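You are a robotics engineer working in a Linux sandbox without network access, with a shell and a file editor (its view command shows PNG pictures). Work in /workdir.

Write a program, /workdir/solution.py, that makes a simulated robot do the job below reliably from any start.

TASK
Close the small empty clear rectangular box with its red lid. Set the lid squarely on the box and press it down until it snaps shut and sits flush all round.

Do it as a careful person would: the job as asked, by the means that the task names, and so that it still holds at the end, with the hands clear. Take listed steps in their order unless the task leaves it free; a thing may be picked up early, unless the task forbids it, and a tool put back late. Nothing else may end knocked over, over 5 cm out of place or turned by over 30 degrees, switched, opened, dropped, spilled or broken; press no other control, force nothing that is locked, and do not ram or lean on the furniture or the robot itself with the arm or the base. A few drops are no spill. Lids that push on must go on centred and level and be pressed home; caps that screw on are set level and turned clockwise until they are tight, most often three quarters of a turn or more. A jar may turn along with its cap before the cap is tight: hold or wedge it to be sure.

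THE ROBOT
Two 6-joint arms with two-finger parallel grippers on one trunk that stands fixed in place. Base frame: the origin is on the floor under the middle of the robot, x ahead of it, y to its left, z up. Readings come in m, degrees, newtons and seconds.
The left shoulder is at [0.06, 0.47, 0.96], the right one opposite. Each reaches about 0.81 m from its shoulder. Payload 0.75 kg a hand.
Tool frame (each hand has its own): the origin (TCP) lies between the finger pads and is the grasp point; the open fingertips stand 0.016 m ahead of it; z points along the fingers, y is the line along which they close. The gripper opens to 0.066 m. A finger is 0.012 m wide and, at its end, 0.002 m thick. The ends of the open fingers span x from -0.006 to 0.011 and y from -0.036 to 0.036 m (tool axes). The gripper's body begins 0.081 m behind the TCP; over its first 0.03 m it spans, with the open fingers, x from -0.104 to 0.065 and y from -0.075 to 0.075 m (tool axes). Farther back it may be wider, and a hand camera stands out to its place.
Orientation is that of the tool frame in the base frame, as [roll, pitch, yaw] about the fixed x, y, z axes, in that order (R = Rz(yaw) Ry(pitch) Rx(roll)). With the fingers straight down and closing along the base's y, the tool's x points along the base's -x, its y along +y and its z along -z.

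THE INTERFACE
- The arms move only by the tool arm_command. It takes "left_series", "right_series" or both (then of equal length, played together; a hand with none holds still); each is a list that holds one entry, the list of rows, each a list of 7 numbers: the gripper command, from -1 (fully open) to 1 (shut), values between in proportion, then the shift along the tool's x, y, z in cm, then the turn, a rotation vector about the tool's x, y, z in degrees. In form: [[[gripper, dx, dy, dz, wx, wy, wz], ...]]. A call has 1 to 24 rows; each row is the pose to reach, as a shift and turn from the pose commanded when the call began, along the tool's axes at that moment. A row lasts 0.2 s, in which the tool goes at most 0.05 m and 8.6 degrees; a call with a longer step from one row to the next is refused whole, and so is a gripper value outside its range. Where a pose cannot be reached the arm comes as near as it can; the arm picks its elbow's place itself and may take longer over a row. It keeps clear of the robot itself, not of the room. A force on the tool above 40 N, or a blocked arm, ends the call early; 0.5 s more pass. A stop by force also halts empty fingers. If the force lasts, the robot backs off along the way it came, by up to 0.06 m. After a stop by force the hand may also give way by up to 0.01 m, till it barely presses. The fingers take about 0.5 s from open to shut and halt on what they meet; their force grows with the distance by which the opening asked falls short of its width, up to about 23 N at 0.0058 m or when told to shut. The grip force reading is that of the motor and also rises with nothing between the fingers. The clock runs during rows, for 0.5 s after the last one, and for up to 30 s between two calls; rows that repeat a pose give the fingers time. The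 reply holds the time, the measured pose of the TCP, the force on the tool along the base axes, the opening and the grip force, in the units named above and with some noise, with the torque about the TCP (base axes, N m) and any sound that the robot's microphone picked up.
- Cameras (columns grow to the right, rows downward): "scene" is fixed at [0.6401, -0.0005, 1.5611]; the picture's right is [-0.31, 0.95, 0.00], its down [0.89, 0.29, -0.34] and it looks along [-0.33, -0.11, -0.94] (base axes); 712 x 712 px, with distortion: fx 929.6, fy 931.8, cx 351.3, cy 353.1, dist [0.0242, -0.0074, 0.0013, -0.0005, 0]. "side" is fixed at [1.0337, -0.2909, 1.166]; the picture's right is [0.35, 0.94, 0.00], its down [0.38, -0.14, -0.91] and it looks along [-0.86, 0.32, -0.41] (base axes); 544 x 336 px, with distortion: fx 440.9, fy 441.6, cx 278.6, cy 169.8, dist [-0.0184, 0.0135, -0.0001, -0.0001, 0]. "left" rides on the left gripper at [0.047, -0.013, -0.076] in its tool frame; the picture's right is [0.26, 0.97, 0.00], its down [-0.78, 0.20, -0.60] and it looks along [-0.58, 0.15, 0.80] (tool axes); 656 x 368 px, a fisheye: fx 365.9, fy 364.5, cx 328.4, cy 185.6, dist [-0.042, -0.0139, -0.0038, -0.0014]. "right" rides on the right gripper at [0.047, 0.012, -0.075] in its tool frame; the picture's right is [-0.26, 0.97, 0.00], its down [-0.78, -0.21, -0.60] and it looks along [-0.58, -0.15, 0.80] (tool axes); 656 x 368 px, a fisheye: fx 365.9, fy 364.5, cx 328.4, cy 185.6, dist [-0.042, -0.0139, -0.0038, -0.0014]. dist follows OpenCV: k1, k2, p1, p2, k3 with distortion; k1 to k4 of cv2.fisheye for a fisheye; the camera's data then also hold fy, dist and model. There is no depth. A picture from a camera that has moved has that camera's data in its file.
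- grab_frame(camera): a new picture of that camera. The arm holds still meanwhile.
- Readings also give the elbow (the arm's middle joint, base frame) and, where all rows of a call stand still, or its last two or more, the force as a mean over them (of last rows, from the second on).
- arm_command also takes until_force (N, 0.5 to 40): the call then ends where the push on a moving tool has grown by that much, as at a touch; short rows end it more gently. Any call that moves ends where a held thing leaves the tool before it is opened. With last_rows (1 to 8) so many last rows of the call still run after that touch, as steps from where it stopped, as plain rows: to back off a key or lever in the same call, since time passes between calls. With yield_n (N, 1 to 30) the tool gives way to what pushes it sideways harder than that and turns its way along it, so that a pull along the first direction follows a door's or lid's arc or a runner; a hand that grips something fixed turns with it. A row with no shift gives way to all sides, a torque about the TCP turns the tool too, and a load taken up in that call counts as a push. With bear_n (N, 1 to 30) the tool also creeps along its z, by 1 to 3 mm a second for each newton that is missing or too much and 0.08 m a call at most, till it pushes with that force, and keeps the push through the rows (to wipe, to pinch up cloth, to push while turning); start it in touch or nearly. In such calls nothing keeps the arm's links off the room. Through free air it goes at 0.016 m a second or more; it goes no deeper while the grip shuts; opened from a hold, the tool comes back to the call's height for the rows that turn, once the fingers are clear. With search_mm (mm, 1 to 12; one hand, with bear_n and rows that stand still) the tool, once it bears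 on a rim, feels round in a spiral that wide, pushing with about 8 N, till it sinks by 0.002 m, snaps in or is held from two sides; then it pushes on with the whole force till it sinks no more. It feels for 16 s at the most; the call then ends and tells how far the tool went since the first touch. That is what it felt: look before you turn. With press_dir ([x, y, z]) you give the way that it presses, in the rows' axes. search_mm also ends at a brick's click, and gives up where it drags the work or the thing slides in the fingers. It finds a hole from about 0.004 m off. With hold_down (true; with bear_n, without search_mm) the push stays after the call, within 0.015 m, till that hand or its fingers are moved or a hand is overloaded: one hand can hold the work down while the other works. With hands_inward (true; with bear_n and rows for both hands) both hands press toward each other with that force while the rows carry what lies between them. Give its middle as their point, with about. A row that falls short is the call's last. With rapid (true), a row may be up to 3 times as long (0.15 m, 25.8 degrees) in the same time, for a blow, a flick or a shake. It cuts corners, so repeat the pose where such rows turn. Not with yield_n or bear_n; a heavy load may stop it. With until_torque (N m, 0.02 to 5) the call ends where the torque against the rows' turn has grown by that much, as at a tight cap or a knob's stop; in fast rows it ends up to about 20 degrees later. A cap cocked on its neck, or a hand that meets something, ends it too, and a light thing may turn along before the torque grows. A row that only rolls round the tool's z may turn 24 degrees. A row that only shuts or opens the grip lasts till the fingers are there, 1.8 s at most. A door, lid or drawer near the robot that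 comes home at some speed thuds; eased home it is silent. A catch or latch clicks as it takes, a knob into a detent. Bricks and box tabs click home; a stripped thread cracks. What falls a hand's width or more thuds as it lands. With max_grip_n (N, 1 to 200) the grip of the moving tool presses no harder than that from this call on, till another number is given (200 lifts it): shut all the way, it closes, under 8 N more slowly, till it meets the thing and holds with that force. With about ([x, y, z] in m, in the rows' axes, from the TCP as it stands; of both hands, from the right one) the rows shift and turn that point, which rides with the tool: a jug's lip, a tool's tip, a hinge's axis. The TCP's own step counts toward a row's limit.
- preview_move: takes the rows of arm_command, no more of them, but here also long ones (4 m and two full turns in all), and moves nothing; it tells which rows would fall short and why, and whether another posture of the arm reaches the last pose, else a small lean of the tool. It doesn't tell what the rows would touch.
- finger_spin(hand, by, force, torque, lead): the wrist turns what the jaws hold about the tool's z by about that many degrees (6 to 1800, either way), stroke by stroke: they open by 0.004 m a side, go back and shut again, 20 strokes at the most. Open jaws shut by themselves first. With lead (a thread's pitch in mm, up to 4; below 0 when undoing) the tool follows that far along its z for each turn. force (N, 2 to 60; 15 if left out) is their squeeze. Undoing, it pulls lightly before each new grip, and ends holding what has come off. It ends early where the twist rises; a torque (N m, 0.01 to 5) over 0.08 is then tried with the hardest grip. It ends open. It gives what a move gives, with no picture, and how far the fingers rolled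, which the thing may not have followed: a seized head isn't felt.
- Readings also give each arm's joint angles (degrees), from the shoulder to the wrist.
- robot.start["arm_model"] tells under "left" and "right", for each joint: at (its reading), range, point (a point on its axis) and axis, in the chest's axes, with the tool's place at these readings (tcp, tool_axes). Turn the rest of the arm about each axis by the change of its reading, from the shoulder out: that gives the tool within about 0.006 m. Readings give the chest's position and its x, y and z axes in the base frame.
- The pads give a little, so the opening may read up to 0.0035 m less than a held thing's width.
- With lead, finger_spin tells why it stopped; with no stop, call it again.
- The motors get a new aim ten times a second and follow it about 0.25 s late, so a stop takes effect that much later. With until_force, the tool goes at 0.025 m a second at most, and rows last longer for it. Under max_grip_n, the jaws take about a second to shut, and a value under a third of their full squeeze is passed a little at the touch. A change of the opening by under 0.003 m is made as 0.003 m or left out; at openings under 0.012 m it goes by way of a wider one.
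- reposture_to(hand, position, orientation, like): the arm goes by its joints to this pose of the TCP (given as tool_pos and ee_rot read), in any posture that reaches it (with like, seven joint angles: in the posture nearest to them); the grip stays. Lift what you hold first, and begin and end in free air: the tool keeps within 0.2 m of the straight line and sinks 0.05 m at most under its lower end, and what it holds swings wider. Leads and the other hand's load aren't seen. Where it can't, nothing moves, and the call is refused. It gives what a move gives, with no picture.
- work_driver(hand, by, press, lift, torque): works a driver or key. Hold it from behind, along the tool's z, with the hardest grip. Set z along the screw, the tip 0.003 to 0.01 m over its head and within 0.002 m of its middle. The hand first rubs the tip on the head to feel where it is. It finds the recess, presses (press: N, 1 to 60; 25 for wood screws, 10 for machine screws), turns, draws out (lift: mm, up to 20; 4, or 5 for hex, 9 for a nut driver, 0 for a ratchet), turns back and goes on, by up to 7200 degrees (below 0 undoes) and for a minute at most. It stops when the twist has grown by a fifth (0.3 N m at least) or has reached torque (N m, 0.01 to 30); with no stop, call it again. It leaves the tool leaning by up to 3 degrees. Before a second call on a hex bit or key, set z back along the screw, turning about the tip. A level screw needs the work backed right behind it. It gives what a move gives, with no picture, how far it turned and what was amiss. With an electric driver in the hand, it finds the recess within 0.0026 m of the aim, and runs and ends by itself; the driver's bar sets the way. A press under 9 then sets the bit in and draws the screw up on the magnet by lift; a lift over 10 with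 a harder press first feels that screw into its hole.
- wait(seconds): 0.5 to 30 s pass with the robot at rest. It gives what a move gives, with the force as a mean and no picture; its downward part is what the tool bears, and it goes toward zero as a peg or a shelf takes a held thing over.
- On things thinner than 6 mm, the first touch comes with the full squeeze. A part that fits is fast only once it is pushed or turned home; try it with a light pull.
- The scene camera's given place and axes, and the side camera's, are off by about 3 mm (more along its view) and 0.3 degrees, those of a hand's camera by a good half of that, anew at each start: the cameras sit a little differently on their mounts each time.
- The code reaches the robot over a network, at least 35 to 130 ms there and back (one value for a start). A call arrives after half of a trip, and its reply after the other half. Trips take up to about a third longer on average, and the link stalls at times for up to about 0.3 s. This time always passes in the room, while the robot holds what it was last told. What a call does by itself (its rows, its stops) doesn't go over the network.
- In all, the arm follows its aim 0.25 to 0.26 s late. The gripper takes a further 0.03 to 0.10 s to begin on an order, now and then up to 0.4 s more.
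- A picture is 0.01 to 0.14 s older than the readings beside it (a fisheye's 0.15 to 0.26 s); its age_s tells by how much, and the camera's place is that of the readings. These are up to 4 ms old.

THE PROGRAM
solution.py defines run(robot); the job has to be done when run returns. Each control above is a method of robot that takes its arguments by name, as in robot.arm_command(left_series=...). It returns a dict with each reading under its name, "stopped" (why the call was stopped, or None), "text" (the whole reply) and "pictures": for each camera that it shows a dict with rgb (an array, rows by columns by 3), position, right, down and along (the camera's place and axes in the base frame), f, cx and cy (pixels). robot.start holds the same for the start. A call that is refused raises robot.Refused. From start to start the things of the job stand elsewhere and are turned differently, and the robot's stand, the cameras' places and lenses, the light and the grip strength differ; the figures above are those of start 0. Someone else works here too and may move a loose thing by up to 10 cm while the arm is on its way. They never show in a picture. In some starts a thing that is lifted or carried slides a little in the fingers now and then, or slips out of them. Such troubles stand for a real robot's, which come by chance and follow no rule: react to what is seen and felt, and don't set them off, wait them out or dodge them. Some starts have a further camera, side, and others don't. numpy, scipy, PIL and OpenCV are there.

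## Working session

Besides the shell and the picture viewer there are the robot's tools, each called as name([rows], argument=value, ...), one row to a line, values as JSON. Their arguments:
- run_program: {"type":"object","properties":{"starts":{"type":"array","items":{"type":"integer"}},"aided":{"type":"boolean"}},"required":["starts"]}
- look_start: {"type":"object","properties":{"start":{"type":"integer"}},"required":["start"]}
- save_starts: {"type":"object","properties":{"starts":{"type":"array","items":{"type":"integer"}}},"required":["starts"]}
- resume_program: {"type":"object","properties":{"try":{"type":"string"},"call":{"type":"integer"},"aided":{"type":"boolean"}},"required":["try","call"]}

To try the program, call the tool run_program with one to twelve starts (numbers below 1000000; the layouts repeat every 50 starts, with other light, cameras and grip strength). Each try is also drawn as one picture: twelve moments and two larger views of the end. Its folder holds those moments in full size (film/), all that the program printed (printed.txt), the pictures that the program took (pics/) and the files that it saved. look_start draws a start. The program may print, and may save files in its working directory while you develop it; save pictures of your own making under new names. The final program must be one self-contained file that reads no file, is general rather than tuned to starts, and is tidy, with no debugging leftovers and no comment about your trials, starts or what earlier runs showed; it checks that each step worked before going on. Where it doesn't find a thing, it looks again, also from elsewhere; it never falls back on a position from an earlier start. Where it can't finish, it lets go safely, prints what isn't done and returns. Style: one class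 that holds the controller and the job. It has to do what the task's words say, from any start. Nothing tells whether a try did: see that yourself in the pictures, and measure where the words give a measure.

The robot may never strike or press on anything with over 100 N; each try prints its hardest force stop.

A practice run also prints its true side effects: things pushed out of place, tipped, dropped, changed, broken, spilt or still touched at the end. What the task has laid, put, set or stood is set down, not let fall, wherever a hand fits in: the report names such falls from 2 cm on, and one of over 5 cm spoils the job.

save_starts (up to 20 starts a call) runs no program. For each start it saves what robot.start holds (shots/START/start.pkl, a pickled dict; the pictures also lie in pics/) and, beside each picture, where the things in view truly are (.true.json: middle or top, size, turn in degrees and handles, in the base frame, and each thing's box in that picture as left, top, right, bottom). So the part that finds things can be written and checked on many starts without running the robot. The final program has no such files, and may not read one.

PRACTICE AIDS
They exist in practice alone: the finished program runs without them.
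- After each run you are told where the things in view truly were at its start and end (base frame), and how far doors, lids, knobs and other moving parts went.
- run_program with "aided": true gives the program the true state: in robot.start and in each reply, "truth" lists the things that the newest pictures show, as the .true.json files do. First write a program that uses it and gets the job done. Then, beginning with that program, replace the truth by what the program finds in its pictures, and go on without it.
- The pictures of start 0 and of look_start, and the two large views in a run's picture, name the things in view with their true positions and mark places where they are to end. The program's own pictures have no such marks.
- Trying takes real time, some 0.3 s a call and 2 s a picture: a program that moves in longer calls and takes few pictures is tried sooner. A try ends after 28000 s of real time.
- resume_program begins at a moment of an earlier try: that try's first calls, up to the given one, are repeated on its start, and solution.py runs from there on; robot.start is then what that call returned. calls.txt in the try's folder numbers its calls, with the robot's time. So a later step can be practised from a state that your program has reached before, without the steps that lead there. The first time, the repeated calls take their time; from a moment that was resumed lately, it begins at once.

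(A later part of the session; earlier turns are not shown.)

```bash
cd /workdir && sed -n 420,760p core.py
```

```text
        return np.vstack(points), np.vstack(normals)

    def box_outline(self, eye):
        points, out = ring(*self.RIM, self.RIM_HEIGHT, 0.003)
        return points, unit(np.cross(np.cross([0, 0, 1], out), points - eye))

    def finger_outline(self, eye):
        points, normals = [], []
        for side in (1, -1):
            front, rear = (corner + [0, 0.033 * side, 0] for corner in (self.TIP_FRONT, self.TIP_REAR))
            for start, edge in ((front, [-0.0036, 0, -0.02]), (front, rear - front), (rear, [0.0047, 0.0064 * side, -0.02])):
                normal = unit(np.cross(edge, start - eye))
                normal *= np.sign(normal @ (start - (front + rear) / 2 + [0, 0, 0.01]))
                points.append(start + np.outer(np.linspace(0.15, 0.85, 8), edge))
                normals.append(np.tile(normal, (8, 1)))
        return np.vstack(points), np.vstack(normals)

    # ---- Edge finders: read(image, d) gives the picture d pixels across each outline point ----

    @staticmethod
    def peak(scores, offsets):
        k = np.clip(scores.argmax(1), 1, len(offsets) - 2)
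        before, best, after = (scores[np.arange(len(k)), k + i] for i in (-1, 0, 1))
        fine = np.clip(0.5 * (after - before) / np.maximum(2 * best - before - after, 1e-6), -1, 1)
        return offsets[k] + fine * (offsets[1] - offsets[0]), best

    def red_edges(self, view, read, offsets, scale, normals):
        inner, inside, outside, outer = (read(view.lid, offsets + d) for d in (-3, -2, 2, 3))
        scores = (inside - outside) * (inner > 0.13) * (outer < 0.16) * (1 - 0.3 * abs(offsets) / offsets[-1])
        rough, found = offsets[scores.argmax(1)], scores.max(1) > 0.06
        colours = read(view.rgb, rough[:, None] + np.arange(-3, 3.1, 0.5))
        lid, beyond = colours[:, :2].mean(1, keepdims=True), colours[:, -2:].mean(1, keepdims=True)
        cover = np.sum((colours - beyond) * (lid - beyond), 2) / (np.sum((lid - beyond) ** 2, 2) + 1e-6)
        if found.any() and not view.fisheye:  # Something far darker than the lid may be an arm in front of it.
            found &= (beyond.max((1, 2)) > 0.4 * np.median(lid[found, 0, 0])) | (offsets[-1] < 6)
        return rough + (np.clip(cover, -0.1, 1.1).sum(1) - 6.5) / 2, found

    def bead_edges(self, view, read, offsets, scale, normals):
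        half = 1000 * (np.interp(abs(normals[:, 2]), (0, 1), self.BEAD) * scale)[:, None]
        blur = np.clip(0.3 * half, 1, 1.5)
        falls = [read(view.blue, offsets + side * (half - blur)) - read(view.blue, offsets + side * (half + blur))
                 for side in (1, -1)]
        offset, best = self.peak(np.sqrt(np.prod(np.clip(falls, 0, 0.12) + 0.01, 0)), offsets)
        return offset, best > 0.03

    def dark_edges(self, view, read, offsets, scale, normals):
        deep, inside, outside = (read(view.light, offsets + d) for d in (-4, -1.5, 1.5))
        darkest = inside.min(1, keepdims=True)
        offset, best = self.peak((outside - inside) / (darkest + 20) * np.minimum(1, (darkest + 40) / (deep + 1)), offsets)
        return offset, best > 0.25

    # ---- Finding things ----

    def fit(self, view, guess, outline, edges, reaches, slack):
        """Pull an outline onto the edges within so many pixels of it.

        slack is how far off the guess may be, as (mm, degrees) or for all six freedoms. Returns the pose,
        its information matrix and the share of the outline that lies on edges.
        """
        place, prior = guess, np.diag(np.repeat(slack, 6 // len(slack)) ** -2.0)
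        for reach in reaches:
            points, normals = outline(apply(inv(place), view.pose[:3, 3]))
            points, normals = apply(place, points), normals @ place[:3, :3].T
            pixels = self.project(view, points)
            across = self.project(view, points + normals / 1000) - pixels
            scale = norm(across, axis=1) + 1e-9
            across /= scale[:, None]

            def read(image, distance):
                return self.sample(image, pixels[:, None] + across[:, None] * distance[..., None])

            offset, found = edges(view, read, np.arange(-reach, reach + 0.1, 0.5), scale, normals)
            found &= self.in_picture(view, pixels + across * offset[:, None])
            jacobian = np.c_[normals, np.radians(1000 * np.cross(points - place[:3, 3], normals))] * scale[:, None]
            step, spread = np.zeros(6), max(0.4, reach / 5)
            for patience in (4, 2, 1, 1):
                weights = found / (spread ** 2 + ((offset - jacobian @ step) / patience) ** 2) / 1.5
                information = jacobian.T @ (jacobian * weights[:, None])
                step = np.linalg.solve(information + prior, jacobian.T @ (weights * offset) + prior @ between(place, guess))
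            place = moved(place, step)
        visible = max(self.in_picture(view, pixels).sum(), len(pixels) * view.least)
        share = np.sum(found & (abs(offset - jacobian @ step) < 1)) / visible
        return SimpleNamespace(pose=place, information=information, share=share)

    def fit_lid(self, view, guesses, reach=25, slack=(20, 10)):
        reaches = [r for r in (40, 25, 15, 8, 5) if r <= reach] + [3, 3]
        view.lid = view.red
        fits = [self.fit(view, guess, self.lid_outline, self.red_edges, reaches, slack) for guess in guesses]
        best = max(fits, key=lambda fit: fit.share)
        if best.share < 0.9 and view.fisheye:
            view.lid = self.lid_colour(view, best.pose)
            fits += [self.fit(view, guess, self.lid_outline, self.red_edges, reaches, slack) for guess in (best.pose, guesses[0])]
        return max(fits, key=lambda fit: fit.share)

    def fit_box(self, view, guess, slack, reaches=(15, 10, 6, 4, 3)):
        return self.fit(view, guess, self.box_outline, self.bead_edges, reaches, slack)

    def search(self, view, image, shape, height, band):
        """Scored places for a level rounded rectangle that is bright in the image, or has a bright band for a rim."""
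        cell, margin = 0.002, 45
        x, y = np.meshgrid(np.arange(0.1, 0.85, cell), np.arange(-0.5, 0.5, cell), indexing="ij")
        pixels = self.project(view, np.stack([x, y, np.full_like(x, height)], -1))
        plan, seen = self.sample(cv2.GaussianBlur(image, (0, 0), 0.8), pixels), self.in_picture(view, pixels)
        falls = []
        for angle in np.arange(24) * np.pi / 12:
            shift = np.float32([[1, 0, -2.5 * np.sin(angle)], [0, 1, -2.5 * np.cos(angle)]])
            beside = cv2.warpAffine(plan, shift, plan.shape[::-1], borderMode=cv2.BORDER_REPLICATE)
            falls.append(np.tanh((plan - beside) / 0.05) * seen)
        if band:
            falls = [0.35 * a + 0.15 * b + 0.5 * np.minimum(a, b) for a, b in zip(falls, falls[12:] + falls[:12])]
        points, out = ring(*shape, 0, 0.007)
        rows, columns = np.array(plan.shape) - 2 * margin
        found = []
        for yaw in range(0, 180, 3):
            turn = pose(turn=(0, 0, yaw))
            cells = np.round(apply(turn, points)[:, :2] / cell).astype(int) + margin
            ways = np.round((np.arctan2(out[:, 1], out[:, 0]) + np.radians(yaw)) * 12 / np.pi).astype(int) % 24
            scores = sum(falls[way][i:i + rows, j:j + columns] for (i, j), way in zip(cells, ways)) / len(points)
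            at = tuple(np.array(np.unravel_index(scores.argmax(), scores.shape)) + margin)
            found.append((scores.max(), pose((x[at], y[at], height)) @ turn))
        return sorted(found, key=itemgetter(0), reverse=True)

    def find_lid(self, view):
        heights = np.arange(0.66, 0.87, 0.03) if self.table is None else self.table + np.array([0.02, 0.045, 0.07])
        shape, image = np.array(self.LID) - [0.005, 0.005, 0.0025], np.clip(view.red, 0.12, 0.3)
        _, place = max((self.search(view, image, shape, height, False)[0] for height in heights), key=itemgetter(0))
        place = raised(place, -self.LID_HEIGHT / 2)
        guesses = [place @ pose(turn=turn) for turn in ((0, 0, 0), (25, 0, 0), (-25, 0, 0), (0, 20, 0), (0, -20, 0))]
        for _ in range(2):
            leaning = self.fit_lid(view, guesses, 15, (30, 15))
            level = self.fit_lid(view, [place, levelled(leaning.pose)], 15, (30, 30, 30, 0.3, 0.3, 10))
            place, guesses = levelled(level.pose), [leaning.pose, level.pose]
        support = self.box if self.placed or self.snapped else self.spot
        rests = support is None or (level.share > 0.8 and abs(level.pose - support)[2, 3] < 0.009)
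        lid = level if not view.fisheye and (rests or level.share > leaning.share - 0.05) else leaning
        return lid.pose if lid.share > 0.55 and heights[0] - 0.04 < lid.pose[2, 3] < heights[-1] + 0.02 else None

    def find_box(self, view):
        slack, options = (15, 5) if view.fisheye else (10, 10, 6, 0.1, 0.1, 5), []
        view.clear &= view.red < 0.2
        for score, place in self.search(view, view.blue, self.RIM, self.table + self.SEAT_HEIGHT + self.RIM_HEIGHT, True)[:8]:
            box = self.fit_box(view, raised(place, -self.RIM_HEIGHT), slack, (8, 5, 3, 3))
            options.append((score + box.share, box.pose))
        score, box = max(options, key=itemgetter(0))
        return box if score > 1.08 else None

    def correct(self, arm, supposed, seen):
        """Put the tool's pose right, as far as a fit tells where a thing that rides with it truly is."""
        tool, lever = self.tool(arm), np.eye(6)
        lever[:3, 3:] = np.radians(1000 * np.cross(np.eye(3), supposed[:3, 3] - tool[:3, 3])).T
        weight, prior = lever.T @ seen.information / 4, np.diag(np.array([20, 20, 6, 0.5, 0.5, 6]) ** -2)
        step = np.linalg.solve(weight @ lever + prior, weight @ between(supposed, seen.pose))
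        self.calibrate(arm, moved(tool, step))

    # ---- Planning ----

    def grasp(self, pitch, depth=0.0):
        """The tool's pose in the frame of a lid that it holds by the tab at -x.

        With no depth the fingertips end just above the tab's lower edge. Their front edges touch the
        skirt, and their front corners reach in under it, the farther the more the fingers lean.
        """
        turn = pose(turn=(0, -pitch, 0)) @ self.DOWN
        front, rear = apply(turn, [self.TIP_FRONT, self.TIP_REAR])
        below = min(0.006, self.TAB_DROP - (front[2] - rear[2])) + depth
        return pose((0.0002 * pitch - self.LID[0] / 2, 0, -below) - front) @ turn

    def hover(self, ahead, height, lean=LEAN):
        """The lid's pose in the box's frame, with the held end so far ahead of its place and above it."""
        end = self.LID[0] / 2
        return pose((ahead - end, 0, height), (0, -lean, 0)) @ pose((end, 0, 0))

    def carried(self, lid, lean=LEAN):
        return levelled(lid, self.box[2, 3] + 0.07) @ pose(turn=(0, -lean, 0))

    def lifted(self, arm, grasp, lid):
        """The pose that a lid is lifted to before it is carried."""
        return self.drawn_in(arm, self.carried(lid) @ grasp, 0.575) @ inv(grasp)

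    def strain(self, arm, tools):
        """How awkward a series of tool poses is for an arm; infinite if it cannot follow them."""
        worst, angles = 0, None
        for tool in tools:
            angles = self.inverse(arm, tool, angles)
            ahead, above = apply(tool, self.LENS)[::2] - self.PLATFORM
            room = ahead + max(above, 0)
            if angles is None or angles[4] < 6 or angles[2] < 35 or room < 0:
                return np.inf
            excess = [(64 - angles[2]) / 11, (22 - angles[4]) / 7, (0.025 - room) / 0.012,
                      *(20 - (arm.limits[:, 1] - angles)) / 8, *(20 - (angles - arm.limits[:, 0])) / 8]
            setbacks = sum(norm(between(tool, place) * [1, 1, 0.5, 15, 15, 15]) < 60 for place in arm.setbacks)
            knocks = sum(norm(between(tool, place) * [1, 1, 0.5, 2, 2, 2]) < 70 for place in arm.knocks)
            worst = max(worst, np.sum(np.maximum(excess, 0) ** 2) + 2 * setbacks + 40 * knocks)
        return worst if worst < 80 else np.inf

    def grasp_depth(self, lid, pitch):
        """How deep the fingertips may go at a tab without meeting the table that the lid rests on."""
        lowest = apply(lid, np.vstack(self.lid_parts))[:, 2].min()
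        floor = lowest if lowest < self.table + 0.02 else self.table
        return min(0.001 * (not self.lies_flat(lid)), apply(lid @ self.grasp(pitch), self.FINGERS[:4])[:, 2].min() - floor)

    def gap_to_box(self, tool):
        """How far the fingers at this pose stay from the box's rim and the walls below it."""
        gaps = apply(inv(self.box) @ tool, self.FINGERS)[:, None] - ring(*self.RIM, self.RIM_HEIGHT, 0.004)[0]
        return norm(np.maximum(gaps, [-1, -1, 0]), axis=2).min() - self.BEAD[1]

    def leg(self, arm, grasp, start, *ends):
        """The strain of carrying the lid from one pose to others."""
        first = self.lifted(arm, grasp, start)
        step = between(first, self.carried(ends[0]))
        way = [*ends, *(moved(first, step * part) for part in (1, 0.66, 0.33, 0)), start]
        return self.strain(arm, [lid @ grasp for lid in way]) + (step[5] / 150) ** 2

    def plan(self, arm, grasp, lid, limit=np.inf):
        """The cheapest way to the box with this hold: (cost, next pose of the lid, taker, taker's pitch)."""
        seats, hook = (self.box, self.box @ self.ABOUT_FACE), self.hover(-0.008, 0.007)
        best = min(((self.leg(arm, grasp, lid, seat, seat @ hook), seat, None, None) for seat in seats), key=itemgetter(0))
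        other = self.arms[arm is self.arms[0]]
        places = [lid[:3, 3] + part * (self.box - lid)[:3, 3] for part in (0.45, 0.9)] + [self.MIDDLE]
        for place, heading, lean in itertools.product(places, range(0, 360, 20), (self.LEAN, 0)):
            if min(best[0], limit) < self.HAND_OVER_COST:
                break
            meeting = self.carried(pose(place, (0, 0, heading)), lean)
            first = self.HAND_OVER_COST + self.leg(arm, grasp, lid, meeting)
            for seat, pitch in itertools.product(seats, self.PITCHES):
                crowding = max(0, tilt(grasp) - pitch - 150)  # The two hands meet unless they lean apart.
                cost = first + self.pitch_cost(pitch) + crowding ** 2
                if cost < min(best[0], limit):
                    cost += self.leg(other, self.grasp(pitch), meeting @ self.ABOUT_FACE, seat, seat @ hook)
                    best = min(best, (cost, meeting, other, pitch), key=itemgetter(0))
        return best

    @staticmethod
    def pitch_cost(pitch):
        return ((pitch - 23) / 7) ** 2

    def plan_pick(self):
        """The cheapest pick: (cost, arm, the lid's pose with the tab to take at -x, the fingers' pitch)."""
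        best = (np.inf, None, None, None)
        for pitch, arm, lid in itertools.product(self.PITCHES, self.arms, (self.lid, self.lid @ self.ABOUT_FACE)):
            depth = self.grasp_depth(lid, pitch)
            grasp, way = self.grasp(pitch, depth), ((0, 0), (0.011, 0.006), (0.015, 0.025), (pitch / 750, 0.07))
            tools = [lid @ pose((-back, 0, up)) @ grasp for back, up in way]
            excess = [-depth / 0.0012, (0.005 - min(map(self.gap_to_box, tools))) / 0.002, (150 - tilt(tools[0])) / 5]
            cost = self.strain(arm, tools) + self.pitch_cost(pitch) + np.sum(np.maximum(excess, 0) ** 2)
            if cost < best[0]:
                cost += self.plan(arm, grasp, lid, best[0] - cost)[0]
                best = min(best, (cost, arm, lid, pitch), key=itemgetter(0))
        return best

    def free_place(self, arm):
        """Where the held lid can be laid: where it was found, across the box or, failing these, right below."""
        lid, spot = self.tool(arm) @ arm.held, pose((0.01, 0, 0)) @ self.spot
        across = [self.box @ pose((0, 0, self.RIM_HEIGHT + self.BEAD[1]), (0, 0, angle)) for angle in (60, 90, 120)]
        taken = np.all(abs(apply(inv(self.box) @ spot, self.lid_parts[0])[:, :2]) < np.array(self.RIM[:2]) / 2, 1).any()
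        over_box = norm((lid - self.box)[:2, 3]) < 0.09
        options = [(50, levelled(lid, (across[0] if over_box else spot)[2, 3]))]
        for extra, place in [(100 * taken, spot)] + [(5, place) for place in across]:
            for end in (place, place @ self.ABOUT_FACE):
                options.append((extra + self.leg(arm, inv(arm.held), lid, end), end))
        return min(options, key=itemgetter(0))[1]

    def plan_touch(self, point, slide, past=0):
        """The handier arm, and its pose with the shut fingertips at a point, or so far past it, before they slide on."""
        options = []
        for arm, pitch in itertools.product(self.free_arms(), (20, 27, 34, 41, 48)):
            reach = unit((point - arm.points[1]) * [1, 1, 0])
            turn = pose(turn=(0, 0, np.degrees(np.arctan2(reach[1], reach[0])))) @ pose(turn=(0, -pitch, 0)) @ self.DOWN
            tool = pose(point) @ turn @ pose([0, 0, past] - self.TIP_REAR)
            strain = max(self.strain(arm, [tool, raised(tool, 0.06)]), min(self.strain(arm, [pose(slide) @ tool]), 30))
            options.append((strain + self.pitch_cost(pitch), arm, tool))
        return min(options, key=itemgetter(0))[1:]

    # ---- Sighting ----

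    def scout(self, finder):
        """Look for a thing with the free hands: from high above first, then from close by."""
        for arm in self.free_arms():
            found = None
            for outward in (0.06, 0.24):
                with suppress(RuntimeError):
                    self.travel(arm, pose((0.27, outward * np.sign(arm.points[1, 1]), 1.04)) @ self.DOWN)
                    view = self.look(arm.name)
                    rough = finder(view)
                    if rough is not None:
                        self.travel(arm, pose(rough[:3, 3] - apply(view.pose, (0, 0, 0.28))) @ self.tool(arm))
                        view = self.look(arm.name)
                        found = finder(view)
                if found is not None:
                    break
            hand = self.tool(arm)[:3, 3]
            self.park(arm)
            if found is not None:  # A small lean is the hand's, not the thing's.
                turn = between(found, levelled(found))[3:] * (tilt(found) < 10)
                return pose(hand, turn) @ pose(-hand) @ found
        return None

    def locate_box(self, view, insist):
        """Take the box's place from the scene camera's picture; returns whether it is in there."""
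        box = in_view = self.find_box(view)
        if box is None and insist:
            box = self.scout(self.find_box)
        if box is not None:
            self.box = levelled(box, self.table + self.SEAT_HEIGHT)
        elif insist:
            raise RuntimeError("the box is not to be seen")
        return in_view is not None

    def check_box(self):
        """Find the box anew and note whether it has stayed in its place; returns its shift."""
        before = self.box
        in_view = self.locate_box(self.look("scene"), insist=True)
        self.box_stayed = in_view and min(norm(between(self.box, seat)) for seat in (before, before @ self.ABOUT_FACE)) < 4
        return (self.box - before)[:3, 3]

    def survey(self):
        """With the arms out of the way, find the lid, and the box unless the lid covers it."""
        self.park_arms()
        view = self.look("scene")
        self.lid, self.placed = self.find_lid(view), self.placed or self.snapped
        if self.lid is None or tilt(self.lid) > 7 or (self.placed and not self.covers(self.lid)):
            close = self.scout(self.find_lid)  # From afar, a level lid may seem to lean or to lie too low.
            if self.lid is None or (close is not None and tilt(close) < 1):
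                self.lid = close
        if self.lid is None:
            raise RuntimeError("the lid is not to be seen")
        if self.table is None:
            self.table, self.spot = self.lid[2, 3] - self.TAB_DROP, levelled(self.lid)
        if self.lies_flat(self.lid):
            self.lid = levelled(self.lid, self.spot[2, 3])
        self.placed = self.placed and self.covers(self.lid)
        if not self.placed:
            self.locate_box(view, insist=self.box is None or self.lies_flat(self.lid))

    def lies_flat(self, lid):
        return lid[2, 3] < self.table + 0.022 and tilt(lid) < 7

    def covers(self, lid):
        return (self.box - lid)[2, 3] < 0.016 and tilt(lid) < 8

    def sight_lid(self, arm, lid, wide=False):
```

```bash
cd /workdir && sed -n 760,1075p core.py; cat stub.py; cat dev.py | head -150; cat edlib.py; cat sum.sh; ls runs | tail -30
```

```text
    def sight_lid(self, arm, lid, wide=False):
        """Look at the lid from a hand, and correct that hand by it. Returns the lid's pose."""
        shifts = itertools.product((0, -0.03, 0.03), repeat=2) if wide else [(0, 0)]
        seen = self.fit_lid(self.look(arm.name), [lid @ pose((x, y, 0)) for x, y in shifts], 40 if wide else 25)
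        error = between(seen.pose, lid)
        allowance = min(1 + 0.5 * self.troubles, 2) if wide else 0.6
        if seen.share < 0.35 or norm(error[:3]) > 30 * allowance or norm(error[3:]) > 14 * allowance:
            raise RuntimeError("the lid is not where it was")
        if wide and not (self.holder or self.placed):
            lid = self.revise(lid, seen.pose)
        self.calibrate(arm, lid @ inv(seen.pose) @ self.tool(arm))
        return lid

    def revise(self, lid, seen):
        """From afar, heights and leans are judged poorly: they may differ only so much from what a hand sees."""
        gap, limits = between(lid, seen)[2:5], np.array([5, 4, 4])
        excess = gap - np.clip(gap, -limits, limits)
        if self.lies_flat(lid) and tilt(seen) < 10:
            rise, excess[1:] = excess[0] / 1000, 0
            self.table, self.spot, self.box = self.table + rise, raised(self.spot, rise), raised(self.box, rise)
        return moved(lid, [0, 0, *excess, 0])

    def sight_held(self, arm):
        """Measure how the lid lies in the fingers; returns the picture."""
        view, tool = self.look(arm.name), self.tool(arm)
        seen = self.fit_lid(view, [tool @ arm.held], 5, (1.5, 1.5))
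        if seen.share < 0.55:
            pivots = [pose(self.TIP_FRONT, (0, -sag, 0)) @ pose(-self.TIP_FRONT) for sag in (0, -4, 4, 8, 14, 20)]
            slid = self.fit_lid(view, [tool @ pivot @ arm.held for pivot in pivots], 15, (4, 4))
            seen = slid if slid.share > seen.share + 0.1 else seen
        if not self.holds_tab(arm) or seen.share < 0.25:
            raise RuntimeError("the lid is not firmly in the fingers")
        arm.held = inv(tool) @ seen.pose
        return view

    def sight_carried(self, arm):
        """Correct a hand by where the scene camera sees the lid that it holds."""
        view, lid = self.look("scene"), self.tool(arm) @ arm.held
        shifts = itertools.product((0, -0.03, 0.03), repeat=2)
        seen = self.fit_lid(view, [lid @ pose((x, y, 0)) for x, y in shifts], 25, (15, 15, 4, 1, 1, 4))
        if seen.share > 0.35 and np.all(abs(between(lid, seen.pose)[2:5]) < (25, 6, 6)):
            self.correct(arm, lid, seen)

    def sight_box(self, arm, seat, wide=False):
        """Look at the rim and correct the hand by it. Returns the seat, or None."""
        if arm is self.holder:  # The lid hides all that is ahead of the fingertips.
            view = self.sight_held(arm)
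            ahead = self.TIP_REAR + list(itertools.product((0, -0.1), np.linspace(-0.12, 0.12, 13), [0]))
            view.clear &= ~self.region(view, apply(self.tool(arm), ahead), 1)
        else:
            view = self.look(arm.name)
        view.least = 0.23
        shifts = itertools.product((0, -0.009, 0.009), (0, -0.009, 0.009), (0, -0.014, 0.014)) if wide else [(0, 0, 0)]
        fits = [self.fit_box(view, seat @ pose(shift), (8, 2.5) if wide else (4, 1)) for shift in shifts]

        def score(fit):  # The walls and the bottom have edges too, but at odd heights and angles.
            return fit.share - max(0, tilt(fit.pose) - 2.5) / 25 - max(0, abs(fit.pose - seat)[2, 3] - 0.018) / 0.1

        seen = max(fits, key=score)
        if score(seen) < (0.55 if self.box_stayed else 0.72 if wide else 0.65):
            return None
        seat = levelled(seen.pose, seat[2, 3])
        self.calibrate(arm, seat @ inv(seen.pose) @ self.tool(arm))
        return seat

    # ---- The job ----

    def take(self, arm, lid, pitch, depth, push):
        """Close in on a tab by sight, feel forward for the skirt and pinch the tab."""
        grasp = self.grasp(pitch, depth)

        def station(back, up):
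            return lid @ pose((-back, 0, up)) @ grasp

        self.travel(arm, station(pitch / 750, 0.07))
        lid = self.sight_lid(arm, lid, wide=True)
        arm.setbacks.append(station(0, 0))
        self.settle(arm, station(0.015, 0.025), 4, 15)
        self.sight_lid(arm, lid)
        for allowance in (2, 2.5, 3.5):
            self.set_grip(arm, self.AJAR)
            self.settle(arm, station(0.011, 0.006), 2)
            self.sight_lid(arm, lid)
            self.settle(arm, station(0.007, 0.0035), 1.2, 4, tries=3)
            self.move(arm, station(0.002 - push, 0.003), 3)
            self.move(arm, station(-push, 0), 3)
            self.set_grip(arm, self.SHUT)
            arm.held = inv(grasp)
            with suppress(RuntimeError):
                self.sight_held(arm)
                short = 1000 * apply(grasp - inv(arm.held), self.TIP_FRONT)
                if short[0] < allowance and short[2] > -allowance - 1000 * max(depth, 0):
                    arm.setbacks.pop()
                    self.holder, self.hitches = arm, 0
                    return
                lid = self.tool(arm) @ arm.held
            push += 0.001
        raise RuntimeError("the fingers get too little of the tab")

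    def worth_a_pull(self, cost):
        return self.pulls < 3 and cost > 15 + 20 * self.pulls and norm((self.box[:3, 3] - self.MIDDLE)[:2]) > 0.09

    def pull_box(self):
        """With shut fingers inside it, draw the box toward where both hands reach well."""
        middle = apply(inv(self.box), self.MIDDLE)[:2]
        axis = abs(middle).argmax()
        pull = self.box[:3, axis] * np.sign(middle[axis]) * (self.RIM[axis] / 2 + max(0.02, abs(middle[axis]) - 0.14))
        arm, tool = self.plan_touch(self.box[:3, 3], pull, 0.018)
        seat, lookout = self.box, levelled(tool @ self.DOWN) @ pose((-0.05, 0, 0.085), (0, -10, 0)) @ self.DOWN
        self.travel(arm, self.drawn_in(arm, lookout, 0.565))
        for first in (True, False):
            seen = self.sight_box(arm, seat, wide=first)
            if seen is not None:
                tool, seat = seen @ inv(seat) @ tool, seen
            elif not self.box_stayed:
                self.park(arm)
                self.check_box()
                raise RuntimeError("the rim was not seen below the hand")
            if first:
                self.move(arm, self.drawn_in(arm, raised(lookout, -0.005), 0.565), learn=True)
        self.pulls += 1
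        self.set_grip(arm, self.SHUT)
        self.settle(arm, raised(tool, 0.05), 6, 15)
        self.settle(arm, tool, 5)
        self.move(arm, pose(pull) @ tool, 6)
        self.move(arm, pose(pull - 0.025 * unit(pull)) @ tool, 6)
        self.move(arm, raised(self.tool(arm), 0.06), 10)
        self.park(arm)
        self.shoved += np.clip(self.check_box() @ unit(pull), 0, norm(pull)) * unit(pull)

    def pick(self):
        cost, arm, lid, pitch = self.plan_pick()
        if self.lies_flat(self.lid) and self.worth_a_pull(cost):
            self.pull_box()
        elif cost == np.inf:
            raise RuntimeError("no hand can bring the lid to the box")
        else:
            self.take(arm, lid, pitch, self.grasp_depth(lid, pitch), 0.003 if self.lies_flat(lid) else 0.002)
            self.move(arm, raised(self.tool(arm), 0.015), 5, learn=True)

    def carry(self, arm, goal):
        """Bring the lid to a pose by way of the carrying height, with looks at the hold on the way."""
        start = self.lifted(arm, inv(arm.held), self.tool(arm) @ arm.held)
        step = between(start, goal)
        count = int(max(norm(step[:3]) / 130, norm(step[3:]) / 50)) + 1
        for part in np.linspace(0, 1, count + 1):
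            self.move(arm, moved(start, step * part), 15, arm.held)
            self.sight_held(arm)
        self.sight_carried(arm)
        self.settle(arm, goal, 3, about=arm.held)

    def hand_over(self, giver, meeting, taker, pitch):
        self.carry(giver, meeting)
        self.take(taker, self.tool(giver) @ giver.held @ self.ABOUT_FACE, pitch, 0.001, 0.0015)
        self.let_go(giver)
        self.park(giver)

    def let_go(self, arm):
        """Open the fingers and draw them back from under the lid's skirt."""
        arm.held = None
        if self.holder is arm:
            self.holder = None
        self.set_grip(arm, self.OPEN)
        tool = self.tool(arm)
        self.move(arm, pose(0.02 * unit(tool[:3, 0] * [1, 1, 0]) + [0, 0, 0.015]) @ tool, 8)

    def lay_down(self, arm):
        lid, place = self.tool(arm) @ arm.held, self.free_place(arm)
        for goal in (*(self.lifted(arm, inv(arm.held), end) for end in (lid, place)), raised(place, 0.002)):
            self.move(arm, goal, 10, arm.held)
        self.let_go(arm)

    def find_box_again(self, arm, pull=False):
        """Look for the box with the lid held out of the way; if asked, the free hand draws it nearer first."""
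        self.move(arm, self.aloft(arm, self.tool(arm)), 15)
        self.swing(arm, 28)
        try:
            if pull:
                self.pull_box()
            else:
                self.check_box()
        finally:
            self.park_arms()
            self.swing(arm, -28)

    def put(self, arm, seat):
        """Line the lid up over the box, hook its held end over the rim, lower its far end and let go.

        The fingertips reach in under the skirt, so they have to pass the rim from behind.
        """
        end = pose((-self.LID[0] / 2, 0, 0))

        def settle(ahead, height, tolerance, stride):
            self.settle(arm, seat @ self.hover(ahead, height) @ end, tolerance, stride, arm.held @ end, 3)

        lead = 0.0012 * (tilt(arm.held) - 152)  # The more upright the hand, the more of the rim the tab hides.
        self.carry(arm, seat @ self.hover(lead - 0.012, 0.056))
        for first in (True, False):
            seen = self.sight_box(arm, seat, wide=first)
            if seen is not None:
                seat = self.box = seen
            elif not self.box_stayed:
                self.find_box_again(arm)
                raise RuntimeError("the rim was not seen below the lid")
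            if first:
                settle(lead, 0.04, 3, 10)
        settle(-0.008, 0.023, 2, 6)
        settle(-0.008, 0.007, 2.5, 4)
        self.placed, self.box_stayed = True, False
        self.shoved += 0.011 * seat[:3, 0]
        for ahead, lean in ((0.003, self.LEAN), (0.007, 5), (0.009, -2)):  # Pushing on keeps the hook against the rim.
            self.move(arm, seat @ self.hover(ahead, 0.002, lean) @ end, 4, arm.held @ end)
        # A far end that has come down on the rim slips into place with a waggle.
        self.send(arm, [arm.aim @ pose(turn=(0, 0, angle)) for angle in (1.5, 3, 3, 0, -3, -3, -1, 0, 0)])
        self.let_go(arm)

    def deliver(self, arm):
        self.sight_held(arm)
        cost, goal, taker, pitch = self.plan(arm, inv(arm.held), self.tool(arm) @ arm.held)
        if self.worth_a_pull(cost - 5):
            self.find_box_again(arm, pull=True)
        elif cost == np.inf:
            self.lay_down(arm)
        else:
            arm.setbacks.append(goal @ inv(arm.held))
            if taker:
                self.hand_over(arm, goal, taker, pitch)
            else:
                self.put(arm, goal)
            arm.setbacks.pop()

    def press(self):
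        """Press on the middle of the lid, harder step by step, until it snaps."""
        self.lid = self.box = levelled(self.lid, self.box[2, 3])
        back = -self.shoved * (norm(self.shoved) > 0.03)
        arm, tool = self.plan_touch(apply(self.lid, (0, 0, self.LID_FLOOR)), back)
        self.travel(arm, pose((*(-0.178 * tool[:2, 2]), 0.07)) @ tool)
        before = self.tool(arm)
        self.sight_lid(arm, self.lid, wide=True)
        self.placed = False
        if norm(between(before, self.tool(arm))[3:5]) > 9 + self.troubles / 2:  # More lean than a hand has.
            raise RuntimeError("the lid lies askew on the box")
        arm.grip = self.SHUT
        self.settle(arm, raised(tool, 0.025), 5, 15)
        self.settle(arm, raised(tool, 0.008), 2, tries=2)
        lean = np.zeros(6)
        for depth in np.arange(0.002, 0.07, 0.004):
            aim = moved(raised(tool, -depth), lean)
            self.move(arm, aim)
            if self.snapped or self.bearing(arm) > 35:
                break
            lean[:2] = 0.7 * between(self.tool(arm), aim)[:2]  # The loaded arm bends outward and would drag the box.
        if self.snapped and back.any():  # Slide the box back to where it stood.
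            self.move(arm, raised(tool, -0.014), 6)
            tool = self.drawn_in(arm, pose(back) @ tool, 0.58)
            self.move(arm, raised(tool, -0.014), 4)
        self.move(arm, raised(tool, 0.03), 10)
        if not self.snapped:
            arm.setbacks.append(tool)
            raise RuntimeError("the lid does not snap")

    def recover(self, for_good=False):
        """Free the hands after a trouble. A hand that still has the lid keeps it for another try or two."""
        for arm in self.arms:
            arm.lag = self.LAG.copy()
        if self.holder and (self.placed or not self.holds_tab(self.holder)):
            self.holder = None
        for arm in self.free_arms():
            with suppress(RuntimeError):
                if arm.held is not None or 0.0015 < self.reading[arm.name + "_finger_gap"] < 0.064:
                    self.let_go(arm)
            with suppress(RuntimeError):
                self.park(arm)
        self.hitches += 1
        if self.holder and (for_good or self.hitches > 3):
            with suppress(RuntimeError):
                self.lay_down(self.holder)
                self.park_arms()

    def work(self):
        """Do the next step. Returns whether the box is shut and the hands are clear."""
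        if self.holder:
            self.deliver(self.holder)
            return False
        self.survey()
        if self.snapped:
            return True
        if self.placed:
            self.press()
        else:
            self.pick()
        return False

    def run(self):
        for _ in range(40):
            try:
                if self.work():
                    print("The box is shut." if self.placed else "The lid snapped, but is not seen to sit flush.")
                    return
            except (RuntimeError, ValueError) as trouble:
                print("Trouble:", trouble)
                self.troubles += 1
                if self.troubles > 10:
                    break
                self.recover()
        self.recover(for_good=True)
        print("Not done: the lid", "is not seen to sit flush." if self.snapped else "has not snapped onto the box.")


def run(robot):
    BoxCloser(robot).run()
import sys, pickle, traceback
sys.path.insert(0,'/workdir')
def run(robot):
    import dev
    mode = open('/workdir/mode.txt').read().split()
    resumed = robot.start['time_s'] > 0
    if resumed and 'arm_model' not in robot.start:
        robot.start['arm_model'] = pickle.load(open('/workdir/shots/17/start.pkl','rb'))['arm_model']
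    class D(dev.Dev):
        laid = False
        def find_lid(s, view):
            return None if 'nolid' in mode and not view.fisheye else super().find_lid(view)
        def find_box(s, view):
            return None if 'nobox' in mode and not view.fisheye else super().find_box(view)
        def scout(s, finder):
            f = super().scout(finder); print('== SCOUT', finder.__name__, None if f is None else dev.desc(f), s.tr()); return f
        def put(s, arm, seat):
            if 'lay' in mode and not s.laid:
                s.laid = True; s.carry(arm, seat @ s.hover(0, 0.056)); return s.lay_down(arm)
            return super().put(arm, seat)
    d = D(robot)
    try: d.run()
    except Exception: print('CRASH', traceback.format_exc())
    print('\n'*3000)
from core import *
import core, pickle, time, traceback
np.set_printoptions(precision=4,suppress=True,linewidth=200)
r1=lambda a:np.round(a,1)
def desc(T): return f"{np.round(T[:3,3],4)} rpy {r1(Rotation.from_matrix(T[:3,:3]).as_euler('xyz',degrees=True))}"
class Proxy:
    def __init__(s,robot): s._r=robot; s.n=0; s.truth=robot.start.get('truth')
    def __getattr__(s,k):
        a=getattr(s._r,k)
        if not callable(a) or k=='Refused': return a
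        def f(**kw):
            s.n+=1; r=a(**kw)
            if r.get('truth'): s.truth=r['truth']
            for l in r['text'].split('\n'):
                if k=='arm_command' and not l.startswith(('stops so far','time_s','left_','right_','chest','left joints','right joints')) and l.strip(): print('   !!',s.n,l)
            return r
        return f
class Dev(BoxCloser):
    def __init__(s,robot): s.rec=[]; s.boxfits=[]; super().__init__(Proxy(robot))
    def tr(s):
        o=''
        for t in s.robot.truth or []:
            if t['name'] in ('lid','sample box'): o+=f" {t['name'][-3:]} {t['centre']} {t['yaw']} t{t['tilt']}"
        return o
    def look(s,cam):
        s.cam=cam; v=super().look(cam); v.name=cam; v.n=s.robot.n
        s.rec.append(dict(n=v.n,fits=[],clear=np.packbits(v.clear),gap=s.reading.get(cam+'_finger_gap'),tools={a.name:s.tool(a) for a in s.arms},read={a.name:s.read_pose(a) for a in s.arms},cam=cam,pose=v.pose,box=s.box,lid=s.lid,truth=s.robot.truth,held={a.name:s.tool(a)@a.held for a in s.arms if a.held is not None},stage=[f.name for f in traceback.extract_stack()[-4:-1]]))
        pickle.dump(s.rec,open('rec.pkl','wb')); return v
    def fit_lid(s,view,guesses,*a,**k):
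        f=super().fit_lid(view,guesses,*a,**k); s.rec[-1]['fits'].append((guesses,a,f.pose,f.share)); pickle.dump(s.rec,open('rec.pkl','wb'))
        print(f'  [{view.n}] lid {view.name} share {f.share:.2f}',desc(f.pose),'d',r1(between(guesses[0],f.pose)),s.tr()); return f
    def find_box(s,view):
        b=super().find_box(view); print('  box',None if b is None else desc(b)); return b
    def follow(s,arm,postures,learn=False):
        try: super().follow(arm,postures,learn)
        finally:
            e=between(s.forward(arm,postures[-1])[0],s.read_pose(arm))
            print(f'    {s.robot.n} {arm.name[0]} err',r1(e),'q',np.round(s.joints(arm)),'F',s.reading[arm.name+'_wrist_force'],'gap',s.reading[arm.name+'_finger_gap'],'lag',np.round(arm.lag[:,:3].T.ravel(),2),s.tr() if not learn else '')
    def calibrate(s,arm,tool):
        super().calibrate(arm,tool); print('     cal',arm.name,r1(arm.offsets),'rest',r1(between(np.eye(4),arm.bias)))
    def plan_pick(s):
        t=time.time(); r=super().plan_pick(); print('  plan',round(r[0],1),*((r[1].name,desc(r[2]),r[3]) if r[1] else ()),round(time.time()-t,1),'s'); return r
    def fit(s,view,guess,outline,edges,*a):
        f=super().fit(view,guess,outline,edges,*a)
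        if edges==s.bead_edges and s.cam!='scene': s.boxfits.append(f)
        return f
    def fit_box(s,view,guess,slack,*a):
        f=super().fit_box(view,guess,slack,*a)
        if traceback.extract_stack()[-2].name=='pull_box': print('  PULLFIT',round(f.share,2),r1(between(guess,f.pose)))
        return f
    def check_box(s):
        r=super().check_box(); print('  CHECK',r1(1000*r),s.box_stayed,s.tr()); return r
    def sight_box(s,arm,seat,wide=False):
        s.boxfits=[]; r=super().sight_box(arm,seat,wide)
        if arm.held is None:
            f=max(s.boxfits,key=lambda f:f.share); print('  PULLFIT',wide,r is not None,round(f.share,2),r1(between(seat,f.pose)),None if r is None else r1(between(seat,r)),s.tr()); return r
        s.rec[-1].update(seat=seat,tool=s.tool(arm),lidheld=s.tool(arm)@arm.held,wide=wide); pickle.dump(s.rec,open('rec.pkl','wb'))
        if s.boxfits:
            f=max(s.boxfits,key=lambda f:f.share); rel=inv(f.pose)@s.tool(arm)@arm.held
            t={t['name']:t for t in s.robot.truth or []}; tr=''
            if 'lid' in t and 'sample box' in t:
                R=levelled(f.pose,0)[:3,:3]; tr=f"true {r1(1000*R.T@(np.array(t['lid']['centre'])-t['sample box']['centre']-[0,0,0.0305]))} yaw {(t['lid']['yaw']-t['sample box']['yaw']+90)%180-90} tilt {t['lid']['tilt']}"
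            print('  BOXFIT',arm.name,'wide' if wide else 'near',f'share {f.share:.2f} d',r1(between(seat,f.pose)),'rel',r1(between(np.eye(4),rel)),tr)
        return r
    def sight_held(s,arm):
        try: return super().sight_held(arm)
        finally:
            g=inv(arm.held); print('  held: tip front',r1(1000*apply(g,s.TIP_FRONT)),'rot',r1(between(s.DOWN,g)[3:]),'gap',s.reading[arm.name+'_finger_gap'])
for name in ('survey','pick','take','carry','hand_over','let_go','put','press','recover','lay_down','find_box_again','deliver','pull_box','take_aside'):
    if hasattr(BoxCloser,name):
        def w(name):
            def f(s,*a,**k):
                print('==',name,'call',s.robot.n,'t',s.reading['time_s'],*[x.name if isinstance(x,SimpleNamespace) else desc(x) if isinstance(x,np.ndarray) and x.shape==(4,4) else x for x in a]); return getattr(BoxCloser,name)(s,*a,**k)
            return f
        setattr(Dev,name,w(name))
s=open('core.py').read()
def rep(a,b):
    global s
    assert s.count(a)==1,(s.count(a),a); s=s.replace(a,b)
def block(start,end,new):
    global s
    i=s.index(start); j=s.index(end,i); s=s[:i]+new+s[j:]
def save(): open('core.py','w').write(s)
#!/bin/bash
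for r in "$@"; do echo $r T$(grep -c Trouble $r/printed.txt) S$(grep -c 'heard.*snap' $r/printed.txt) "$(grep -E '^The box|^Not done|^The lid|CRASH' $r/printed.txt)" $(grep -E 'BOXFIT' $r/printed.txt | awk '{printf "%s ",$5}') "$(grep -oE 'lid \[[^]]*\] [-0-9.]+ t[0-9]+' $r/printed.txt | tail -1)"; done
066_start291
066_start41
066_start864
066_start91
067_start14
067_start141
067_start191
067_start241
067_start291
067_start41
067_start864
067_start91
068_start141
068_start191
068_start241
068_start341
068_start391
068_start41
068_start464
068_start91
069_start41
069_start441
069_start464
069_start491
069_start514
069_start541
069_start591
069_start664
069_start714
069_start91
```

```bash
cd /workdir && cat mode.txt; grep -vE '^\s*$' runs/069_start91/printed.txt | grep -E '==|Trouble|lid |plan|box' | grep -v ' err ' | cut -c1-220 | tail -70
```

```text
normal
  [182] lid right share 0.16 [ 0.5475 -0.4037  0.7371] rpy [-0.  -0.  41.8] d [ 0. -0.  0.  0. -0. -0.]  box [0.563, 0.07, 0.75] -133.0 t0
  [185] lid left share 0.99 [0.5571 0.0616 0.7648] rpy [ 1.6  1.3 44. ] d [ 19.1  -0.4 -19.8   0.3   2.1   2. ]  box [0.563, 0.07, 0.75] -133.0 t0 lid [0.563, 0.07, 0.781] -133.0 t0
  [185] lid left share 0.99 [0.5606 0.0615 0.7613] rpy [ 0.3  0.2 45. ] d [ 22.6  -0.5 -23.3   0.1   0.3   3. ]  box [0.563, 0.07, 0.75] -133.0 t0 lid [0.563, 0.07, 0.781] -133.0 t0
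  [185] lid left share 0.99 [0.5572 0.0616 0.7647] rpy [ 1.6  1.3 44. ] d [ 0.  0. -0. -0.  0. -0.]  box [0.563, 0.07, 0.75] -133.0 t0 lid [0.563, 0.07, 0.781] -133.0 t0
  [185] lid left share 0.99 [0.5606 0.0615 0.7613] rpy [ 0.3  0.2 45. ] d [ 0.  -0.  -0.   0.1  0.3  0. ]  box [0.563, 0.07, 0.75] -133.0 t0 lid [0.563, 0.07, 0.781] -133.0 t0
  [189] lid left share 0.33 [0.6226 0.0498 0.7438] rpy [ -0.3   6.3 130.6] d [ -7.4 -12.2   9.2  -4.   -5.  -16.4]  box [0.563, 0.07, 0.75] -133.0 t0 lid [0.563, 0.07, 0.781] -133.0 t0
  [189] lid left share 0.30 [0.6161 0.0552 0.7472] rpy [  0.    0.  136.1] d [-13.9  -6.8  12.6  -0.   -0.  -10.9]  box [0.563, 0.07, 0.75] -133.0 t0 lid [0.563, 0.07, 0.781] -133.0 t0
  [189] lid left share 0.29 [0.6176 0.0489 0.7461] rpy [ -7.   10.  126.1] d [-5.  -0.9  2.2  1.2 -7.5 -3.5]  box [0.563, 0.07, 0.75] -133.0 t0 lid [0.563, 0.07, 0.781] -133.0 t0
  [189] lid left share 0.30 [0.6069 0.0556 0.7543] rpy [ -0.    0.  133.2] d [-9.2  0.4  7.1 -0.  -0.  -2.9]  box [0.563, 0.07, 0.75] -133.0 t0 lid [0.563, 0.07, 0.781] -133.0 t0
== SCOUT find_lid None  box [0.563, 0.07, 0.75] -133.0 t0
  box None
== pick call 190 t 364.5
  plan inf 0.0 s
Trouble: no hand can bring the lid to the box
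== recover call 190 t 364.5
== survey call 190 t 364.5
  [191] lid scene share 0.98 [0.5675 0.0696 0.775 ] rpy [ 2.8 20.8 47.8] d [ -0.5  -0.4  15.4 -13.5  16.   -0.7]  box [0.563, 0.07, 0.75] -133.0 t0
  [191] lid scene share 0.79 [0.5702 0.0719 0.7568] rpy [ 0.  -0.1 47.5] d [ 2.2  1.9 -2.8  0.  -0.  -0.5]  box [0.563, 0.07, 0.75] -133.0 t0
  [191] lid scene share 0.97 [0.5675 0.0693 0.7737] rpy [ 1.9 20.1 47.7] d [-0.  -0.3 -1.3 -0.1 -1.   0.2]  box [0.563, 0.07, 0.75] -133.0 t0
  [191] lid scene share 0.79 [0.5702 0.0718 0.7563] rpy [ 0.  -0.1 47.5] d [-0.1 -0.1 -0.5  0.  -0.   0. ]  box [0.563, 0.07, 0.75] -133.0 t0
  [193] lid right share 0.42 [0.5595 0.0848 0.7621] rpy [ 4.6 -1.  46.2] d [3.5 6.8 2.5 4.  2.5 4.2]  box [0.563, 0.07, 0.75] -133.0 t0 lid [0.563, 0.07, 0.781] -133.0 t0
  [193] lid right share 0.43 [0.5612 0.0844 0.7572] rpy [ 0.  -0.  45.8] d [ 5.2  6.4 -2.5  0.  -0.   3.8]  box [0.563, 0.07, 0.75] -133.0 t0 lid [0.563, 0.07, 0.781] -133.0 t0
  [193] lid right share 0.42 [0.564  0.0869 0.7578] rpy [ 1.8 -5.4 49.1] d [ 4.5  2.1 -4.3  1.4 -5.   2.8]  box [0.563, 0.07, 0.75] -133.0 t0 lid [0.563, 0.07, 0.781] -133.0 t0
  [193] lid right share 0.44 [0.5689 0.0854 0.7491] rpy [ 0.  -0.  45.7] d [ 7.7  1.  -8.   0.  -0.  -0.1]  box [0.563, 0.07, 0.75] -133.0 t0 lid [0.563, 0.07, 0.781] -133.0 t0
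  [195] lid right share 0.17 [ 0.5153 -0.376   0.7934] rpy [23.   2.8 38.6] d [ 5.3 -6.   8.8 16.6 16.2  2. ]  box [0.563, 0.07, 0.75] -133.0 t0
  [195] lid right share 0.16 [ 0.5093 -0.3698  0.7839] rpy [-0.   0.  41.6] d [-0.7  0.2 -0.8 -0.   0.   5.6]  box [0.563, 0.07, 0.75] -133.0 t0
  [195] lid right share 0.17 [ 0.5153 -0.376   0.7934] rpy [23.   2.7 38.6] d [ 0.  -0.   0.   0.  -0.1 -0.1]  box [0.563, 0.07, 0.75] -133.0 t0
  [195] lid right share 0.16 [ 0.5093 -0.3698  0.7838] rpy [ 0.   0.  41.7] d [-0.   0.  -0.  -0.   0.   0.1]  box [0.563, 0.07, 0.75] -133.0 t0
  [198] lid left share 0.99 [0.5572 0.0616 0.7653] rpy [ 1.7  1.3 43.9] d [ 19.2  -0.4 -19.3   0.4   2.1   1.9]  box [0.563, 0.07, 0.75] -133.0 t0 lid [0.563, 0.07, 0.781] -133.0 t0
  [198] lid left share 0.99 [0.5607 0.0615 0.7617] rpy [ 0.3  0.2 44.9] d [ 22.7  -0.5 -22.9   0.1   0.3   2.9]  box [0.563, 0.07, 0.75] -133.0 t0 lid [0.563, 0.07, 0.781] -133.0 t0
  [198] lid left share 0.99 [0.5572 0.0616 0.7653] rpy [ 1.7  1.3 44. ] d [-0. -0. -0.  0.  0.  0.]  box [0.563, 0.07, 0.75] -133.0 t0 lid [0.563, 0.07, 0.781] -133.0 t0
  [198] lid left share 0.99 [0.5608 0.0615 0.7616] rpy [ 0.3  0.2 44.9] d [ 0.1  0.  -0.1  0.1  0.3  0. ]  box [0.563, 0.07, 0.75] -133.0 t0 lid [0.563, 0.07, 0.781] -133.0 t0
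  [202] lid left share 0.31 [0.6183 0.0524 0.7469] rpy [  2.2   3.  133.4] d [-13.7  -7.6  12.3  -3.6  -0.9 -13.7]  box [0.563, 0.07, 0.75] -133.0 t0 lid [0.563, 0.07, 0.781] -133.0 t0
  [202] lid left share 0.31 [0.6084 0.0544 0.7517] rpy [ -0.   0. 132.] d [-23.6  -5.6  17.1  -0.   -0.  -15. ]  box [0.563, 0.07, 0.75] -133.0 t0 lid [0.563, 0.07, 0.781] -133.0 t0
  [202] lid left share 0.30 [0.6063 0.0521 0.7556] rpy [ -3.4   6.9 127.7] d [-12.   -0.3   8.7   0.7  -6.8  -5.2]  box [0.563, 0.07, 0.75] -133.0 t0 lid [0.563, 0.07, 0.781] -133.0 t0
  [202] lid left share 0.30 [0.601  0.057  0.7596] rpy [  0.    0.  133.6] d [-7.4  2.6  8.  -0.  -0.   1.6]  box [0.563, 0.07, 0.75] -133.0 t0 lid [0.563, 0.07, 0.781] -133.0 t0
== SCOUT find_lid None  box [0.563, 0.07, 0.75] -133.0 t0
  box None
== pick call 203 t 391.6
  plan inf 0.0 s
Trouble: no hand can bring the lid to the box
== recover call 203 t 391.6
== survey call 203 t 391.6
  [204] lid scene share 0.99 [0.5674 0.0696 0.7743] rpy [ 3.6 20.3 47.8] d [ -0.6  -0.4  14.7 -12.7  16.3  -0.9]  box [0.563, 0.07, 0.75] -133.0 t0
  [204] lid scene share 0.79 [0.5701 0.0718 0.7563] rpy [ 0.  -0.1 47.5] d [ 2.1  1.8 -3.3  0.  -0.  -0.5]  box [0.563, 0.07, 0.75] -133.0 t0
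  [204] lid scene share 0.96 [0.5676 0.0694 0.7741] rpy [ 2.2 20.2 47.7] d [ 0.1 -0.2 -0.3 -0.8 -1.   0.4]  box [0.563, 0.07, 0.75] -133.0 t0
  [204] lid scene share 0.79 [0.5701 0.0718 0.7563] rpy [ 0.  -0.1 47.5] d [ 0.  0.  0.  0. -0.  0.]  box [0.563, 0.07, 0.75] -133.0 t0
  [206] lid right share 0.48 [0.5709 0.0889 0.7513] rpy [-1.1 -9.4 51.4] d [-5.1 12.9 16.7  6.1 -7.3  9.3]  box [0.563, 0.07, 0.75] -133.0 t0 lid [0.563, 0.07, 0.781] -133.0 t0
  [206] lid right share 0.48 [0.5788 0.0864 0.7394] rpy [ 0.  -0.  45.4] d [ 2.8 10.4  4.8  0.  -0.   3.4]  box [0.563, 0.07, 0.75] -133.0 t0 lid [0.563, 0.07, 0.781] -133.0 t0
  [206] lid right share 0.45 [0.5708 0.0879 0.7518] rpy [ 2.  -6.5 49.2] d [-0.1 -1.   0.5 -0.3  4.3 -1.7]  box [0.563, 0.07, 0.75] -133.0 t0 lid [0.563, 0.07, 0.781] -133.0 t0
  [206] lid right share 0.48 [0.5784 0.0863 0.7399] rpy [ 0.  -0.  45.4] d [-0.4 -0.   0.5  0.  -0.   0. ]  box [0.563, 0.07, 0.75] -133.0 t0 lid [0.563, 0.07, 0.781] -133.0 t0
  [208] lid right share 0.24 [ 0.5201 -0.4068  0.7696] rpy [22.8  2.8 38.6] d [ 6.1 -6.8 10.  16.5 16.   2. ]  box [0.563, 0.07, 0.75] -133.0 t0
  [208] lid right share 0.19 [ 0.5144 -0.4004  0.7602] rpy [-0.   0.  41.7] d [ 0.4 -0.4  0.6 -0.   0.   5.7]  box [0.563, 0.07, 0.75] -133.0 t0
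  [208] lid right share 0.24 [ 0.5201 -0.4068  0.7696] rpy [22.8  2.8 38.6] d [-0.  0. -0.  0.  0.  0.]  box [0.563, 0.07, 0.75] -133.0 t0
  [208] lid right share 0.19 [ 0.5144 -0.4004  0.7602] rpy [-0.   0.  41.8] d [ 0.  -0.   0.  -0.   0.   0.1]  box [0.563, 0.07, 0.75] -133.0 t0
  [211] lid left share 1.00 [0.5571 0.0615 0.7654] rpy [ 1.8  1.4 44. ] d [ 19.1   1.5 -19.2   0.4   2.2   1.9]  box [0.563, 0.07, 0.75] -133.0 t0 lid [0.563, 0.07, 0.781] -133.0 t0
  [211] lid left share 0.98 [0.5609 0.0614 0.7616] rpy [ 0.3  0.2 45. ] d [ 22.9   1.4 -23.    0.1   0.3   3. ]  box [0.563, 0.07, 0.75] -133.0 t0 lid [0.563, 0.07, 0.781] -133.0 t0
  [211] lid left share 1.00 [0.5572 0.0615 0.7653] rpy [ 1.8  1.3 44. ] d [ 0.1  0.  -0.1  0.  -0.   0. ]  box [0.563, 0.07, 0.75] -133.0 t0 lid [0.563, 0.07, 0.781] -133.0 t0
  [211] lid left share 0.98 [0.5609 0.0614 0.7616] rpy [ 0.3  0.2 45. ] d [ 0.  -0.  -0.   0.1  0.3  0. ]  box [0.563, 0.07, 0.75] -133.0 t0 lid [0.563, 0.07, 0.781] -133.0 t0
  [215] lid left share 0.31 [0.6161 0.0533 0.7497] rpy [  2.3   3.  133.9] d [-13.9  -8.7  15.1  -3.7  -0.9 -13.2]  box [0.563, 0.07, 0.75] -133.0 t0 lid [0.563, 0.07, 0.781] -133.0 t0
  [215] lid left share 0.30 [0.6144 0.0552 0.7483] rpy [  0.    0.  135.7] d [-15.6  -6.8  13.7  -0.   -0.  -11.3]  box [0.563, 0.07, 0.75] -133.0 t0 lid [0.563, 0.07, 0.781] -133.0 t0
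  [215] lid left share 0.29 [0.6098 0.0506 0.7537] rpy [ -4.9  10.  126.1] d [-6.3 -2.7  4.  -0.7 -9.9 -6.9]  box [0.563, 0.07, 0.75] -133.0 t0 lid [0.563, 0.07, 0.781] -133.0 t0
  [215] lid left share 0.30 [0.593  0.0587 0.7666] rpy [ -0.    0.  133.1] d [-21.3   3.5  18.3  -0.   -0.   -2.6]  box [0.563, 0.07, 0.75] -133.0 t0 lid [0.563, 0.07, 0.781] -133.0 t0
== SCOUT find_lid None  box [0.563, 0.07, 0.75] -133.0 t0
  box None
== pick call 216 t 418.8
  plan inf 0.0 s
Trouble: no hand can bring the lid to the box
== recover call 216 t 418.8
Not done: the lid has not snapped onto the box.
```

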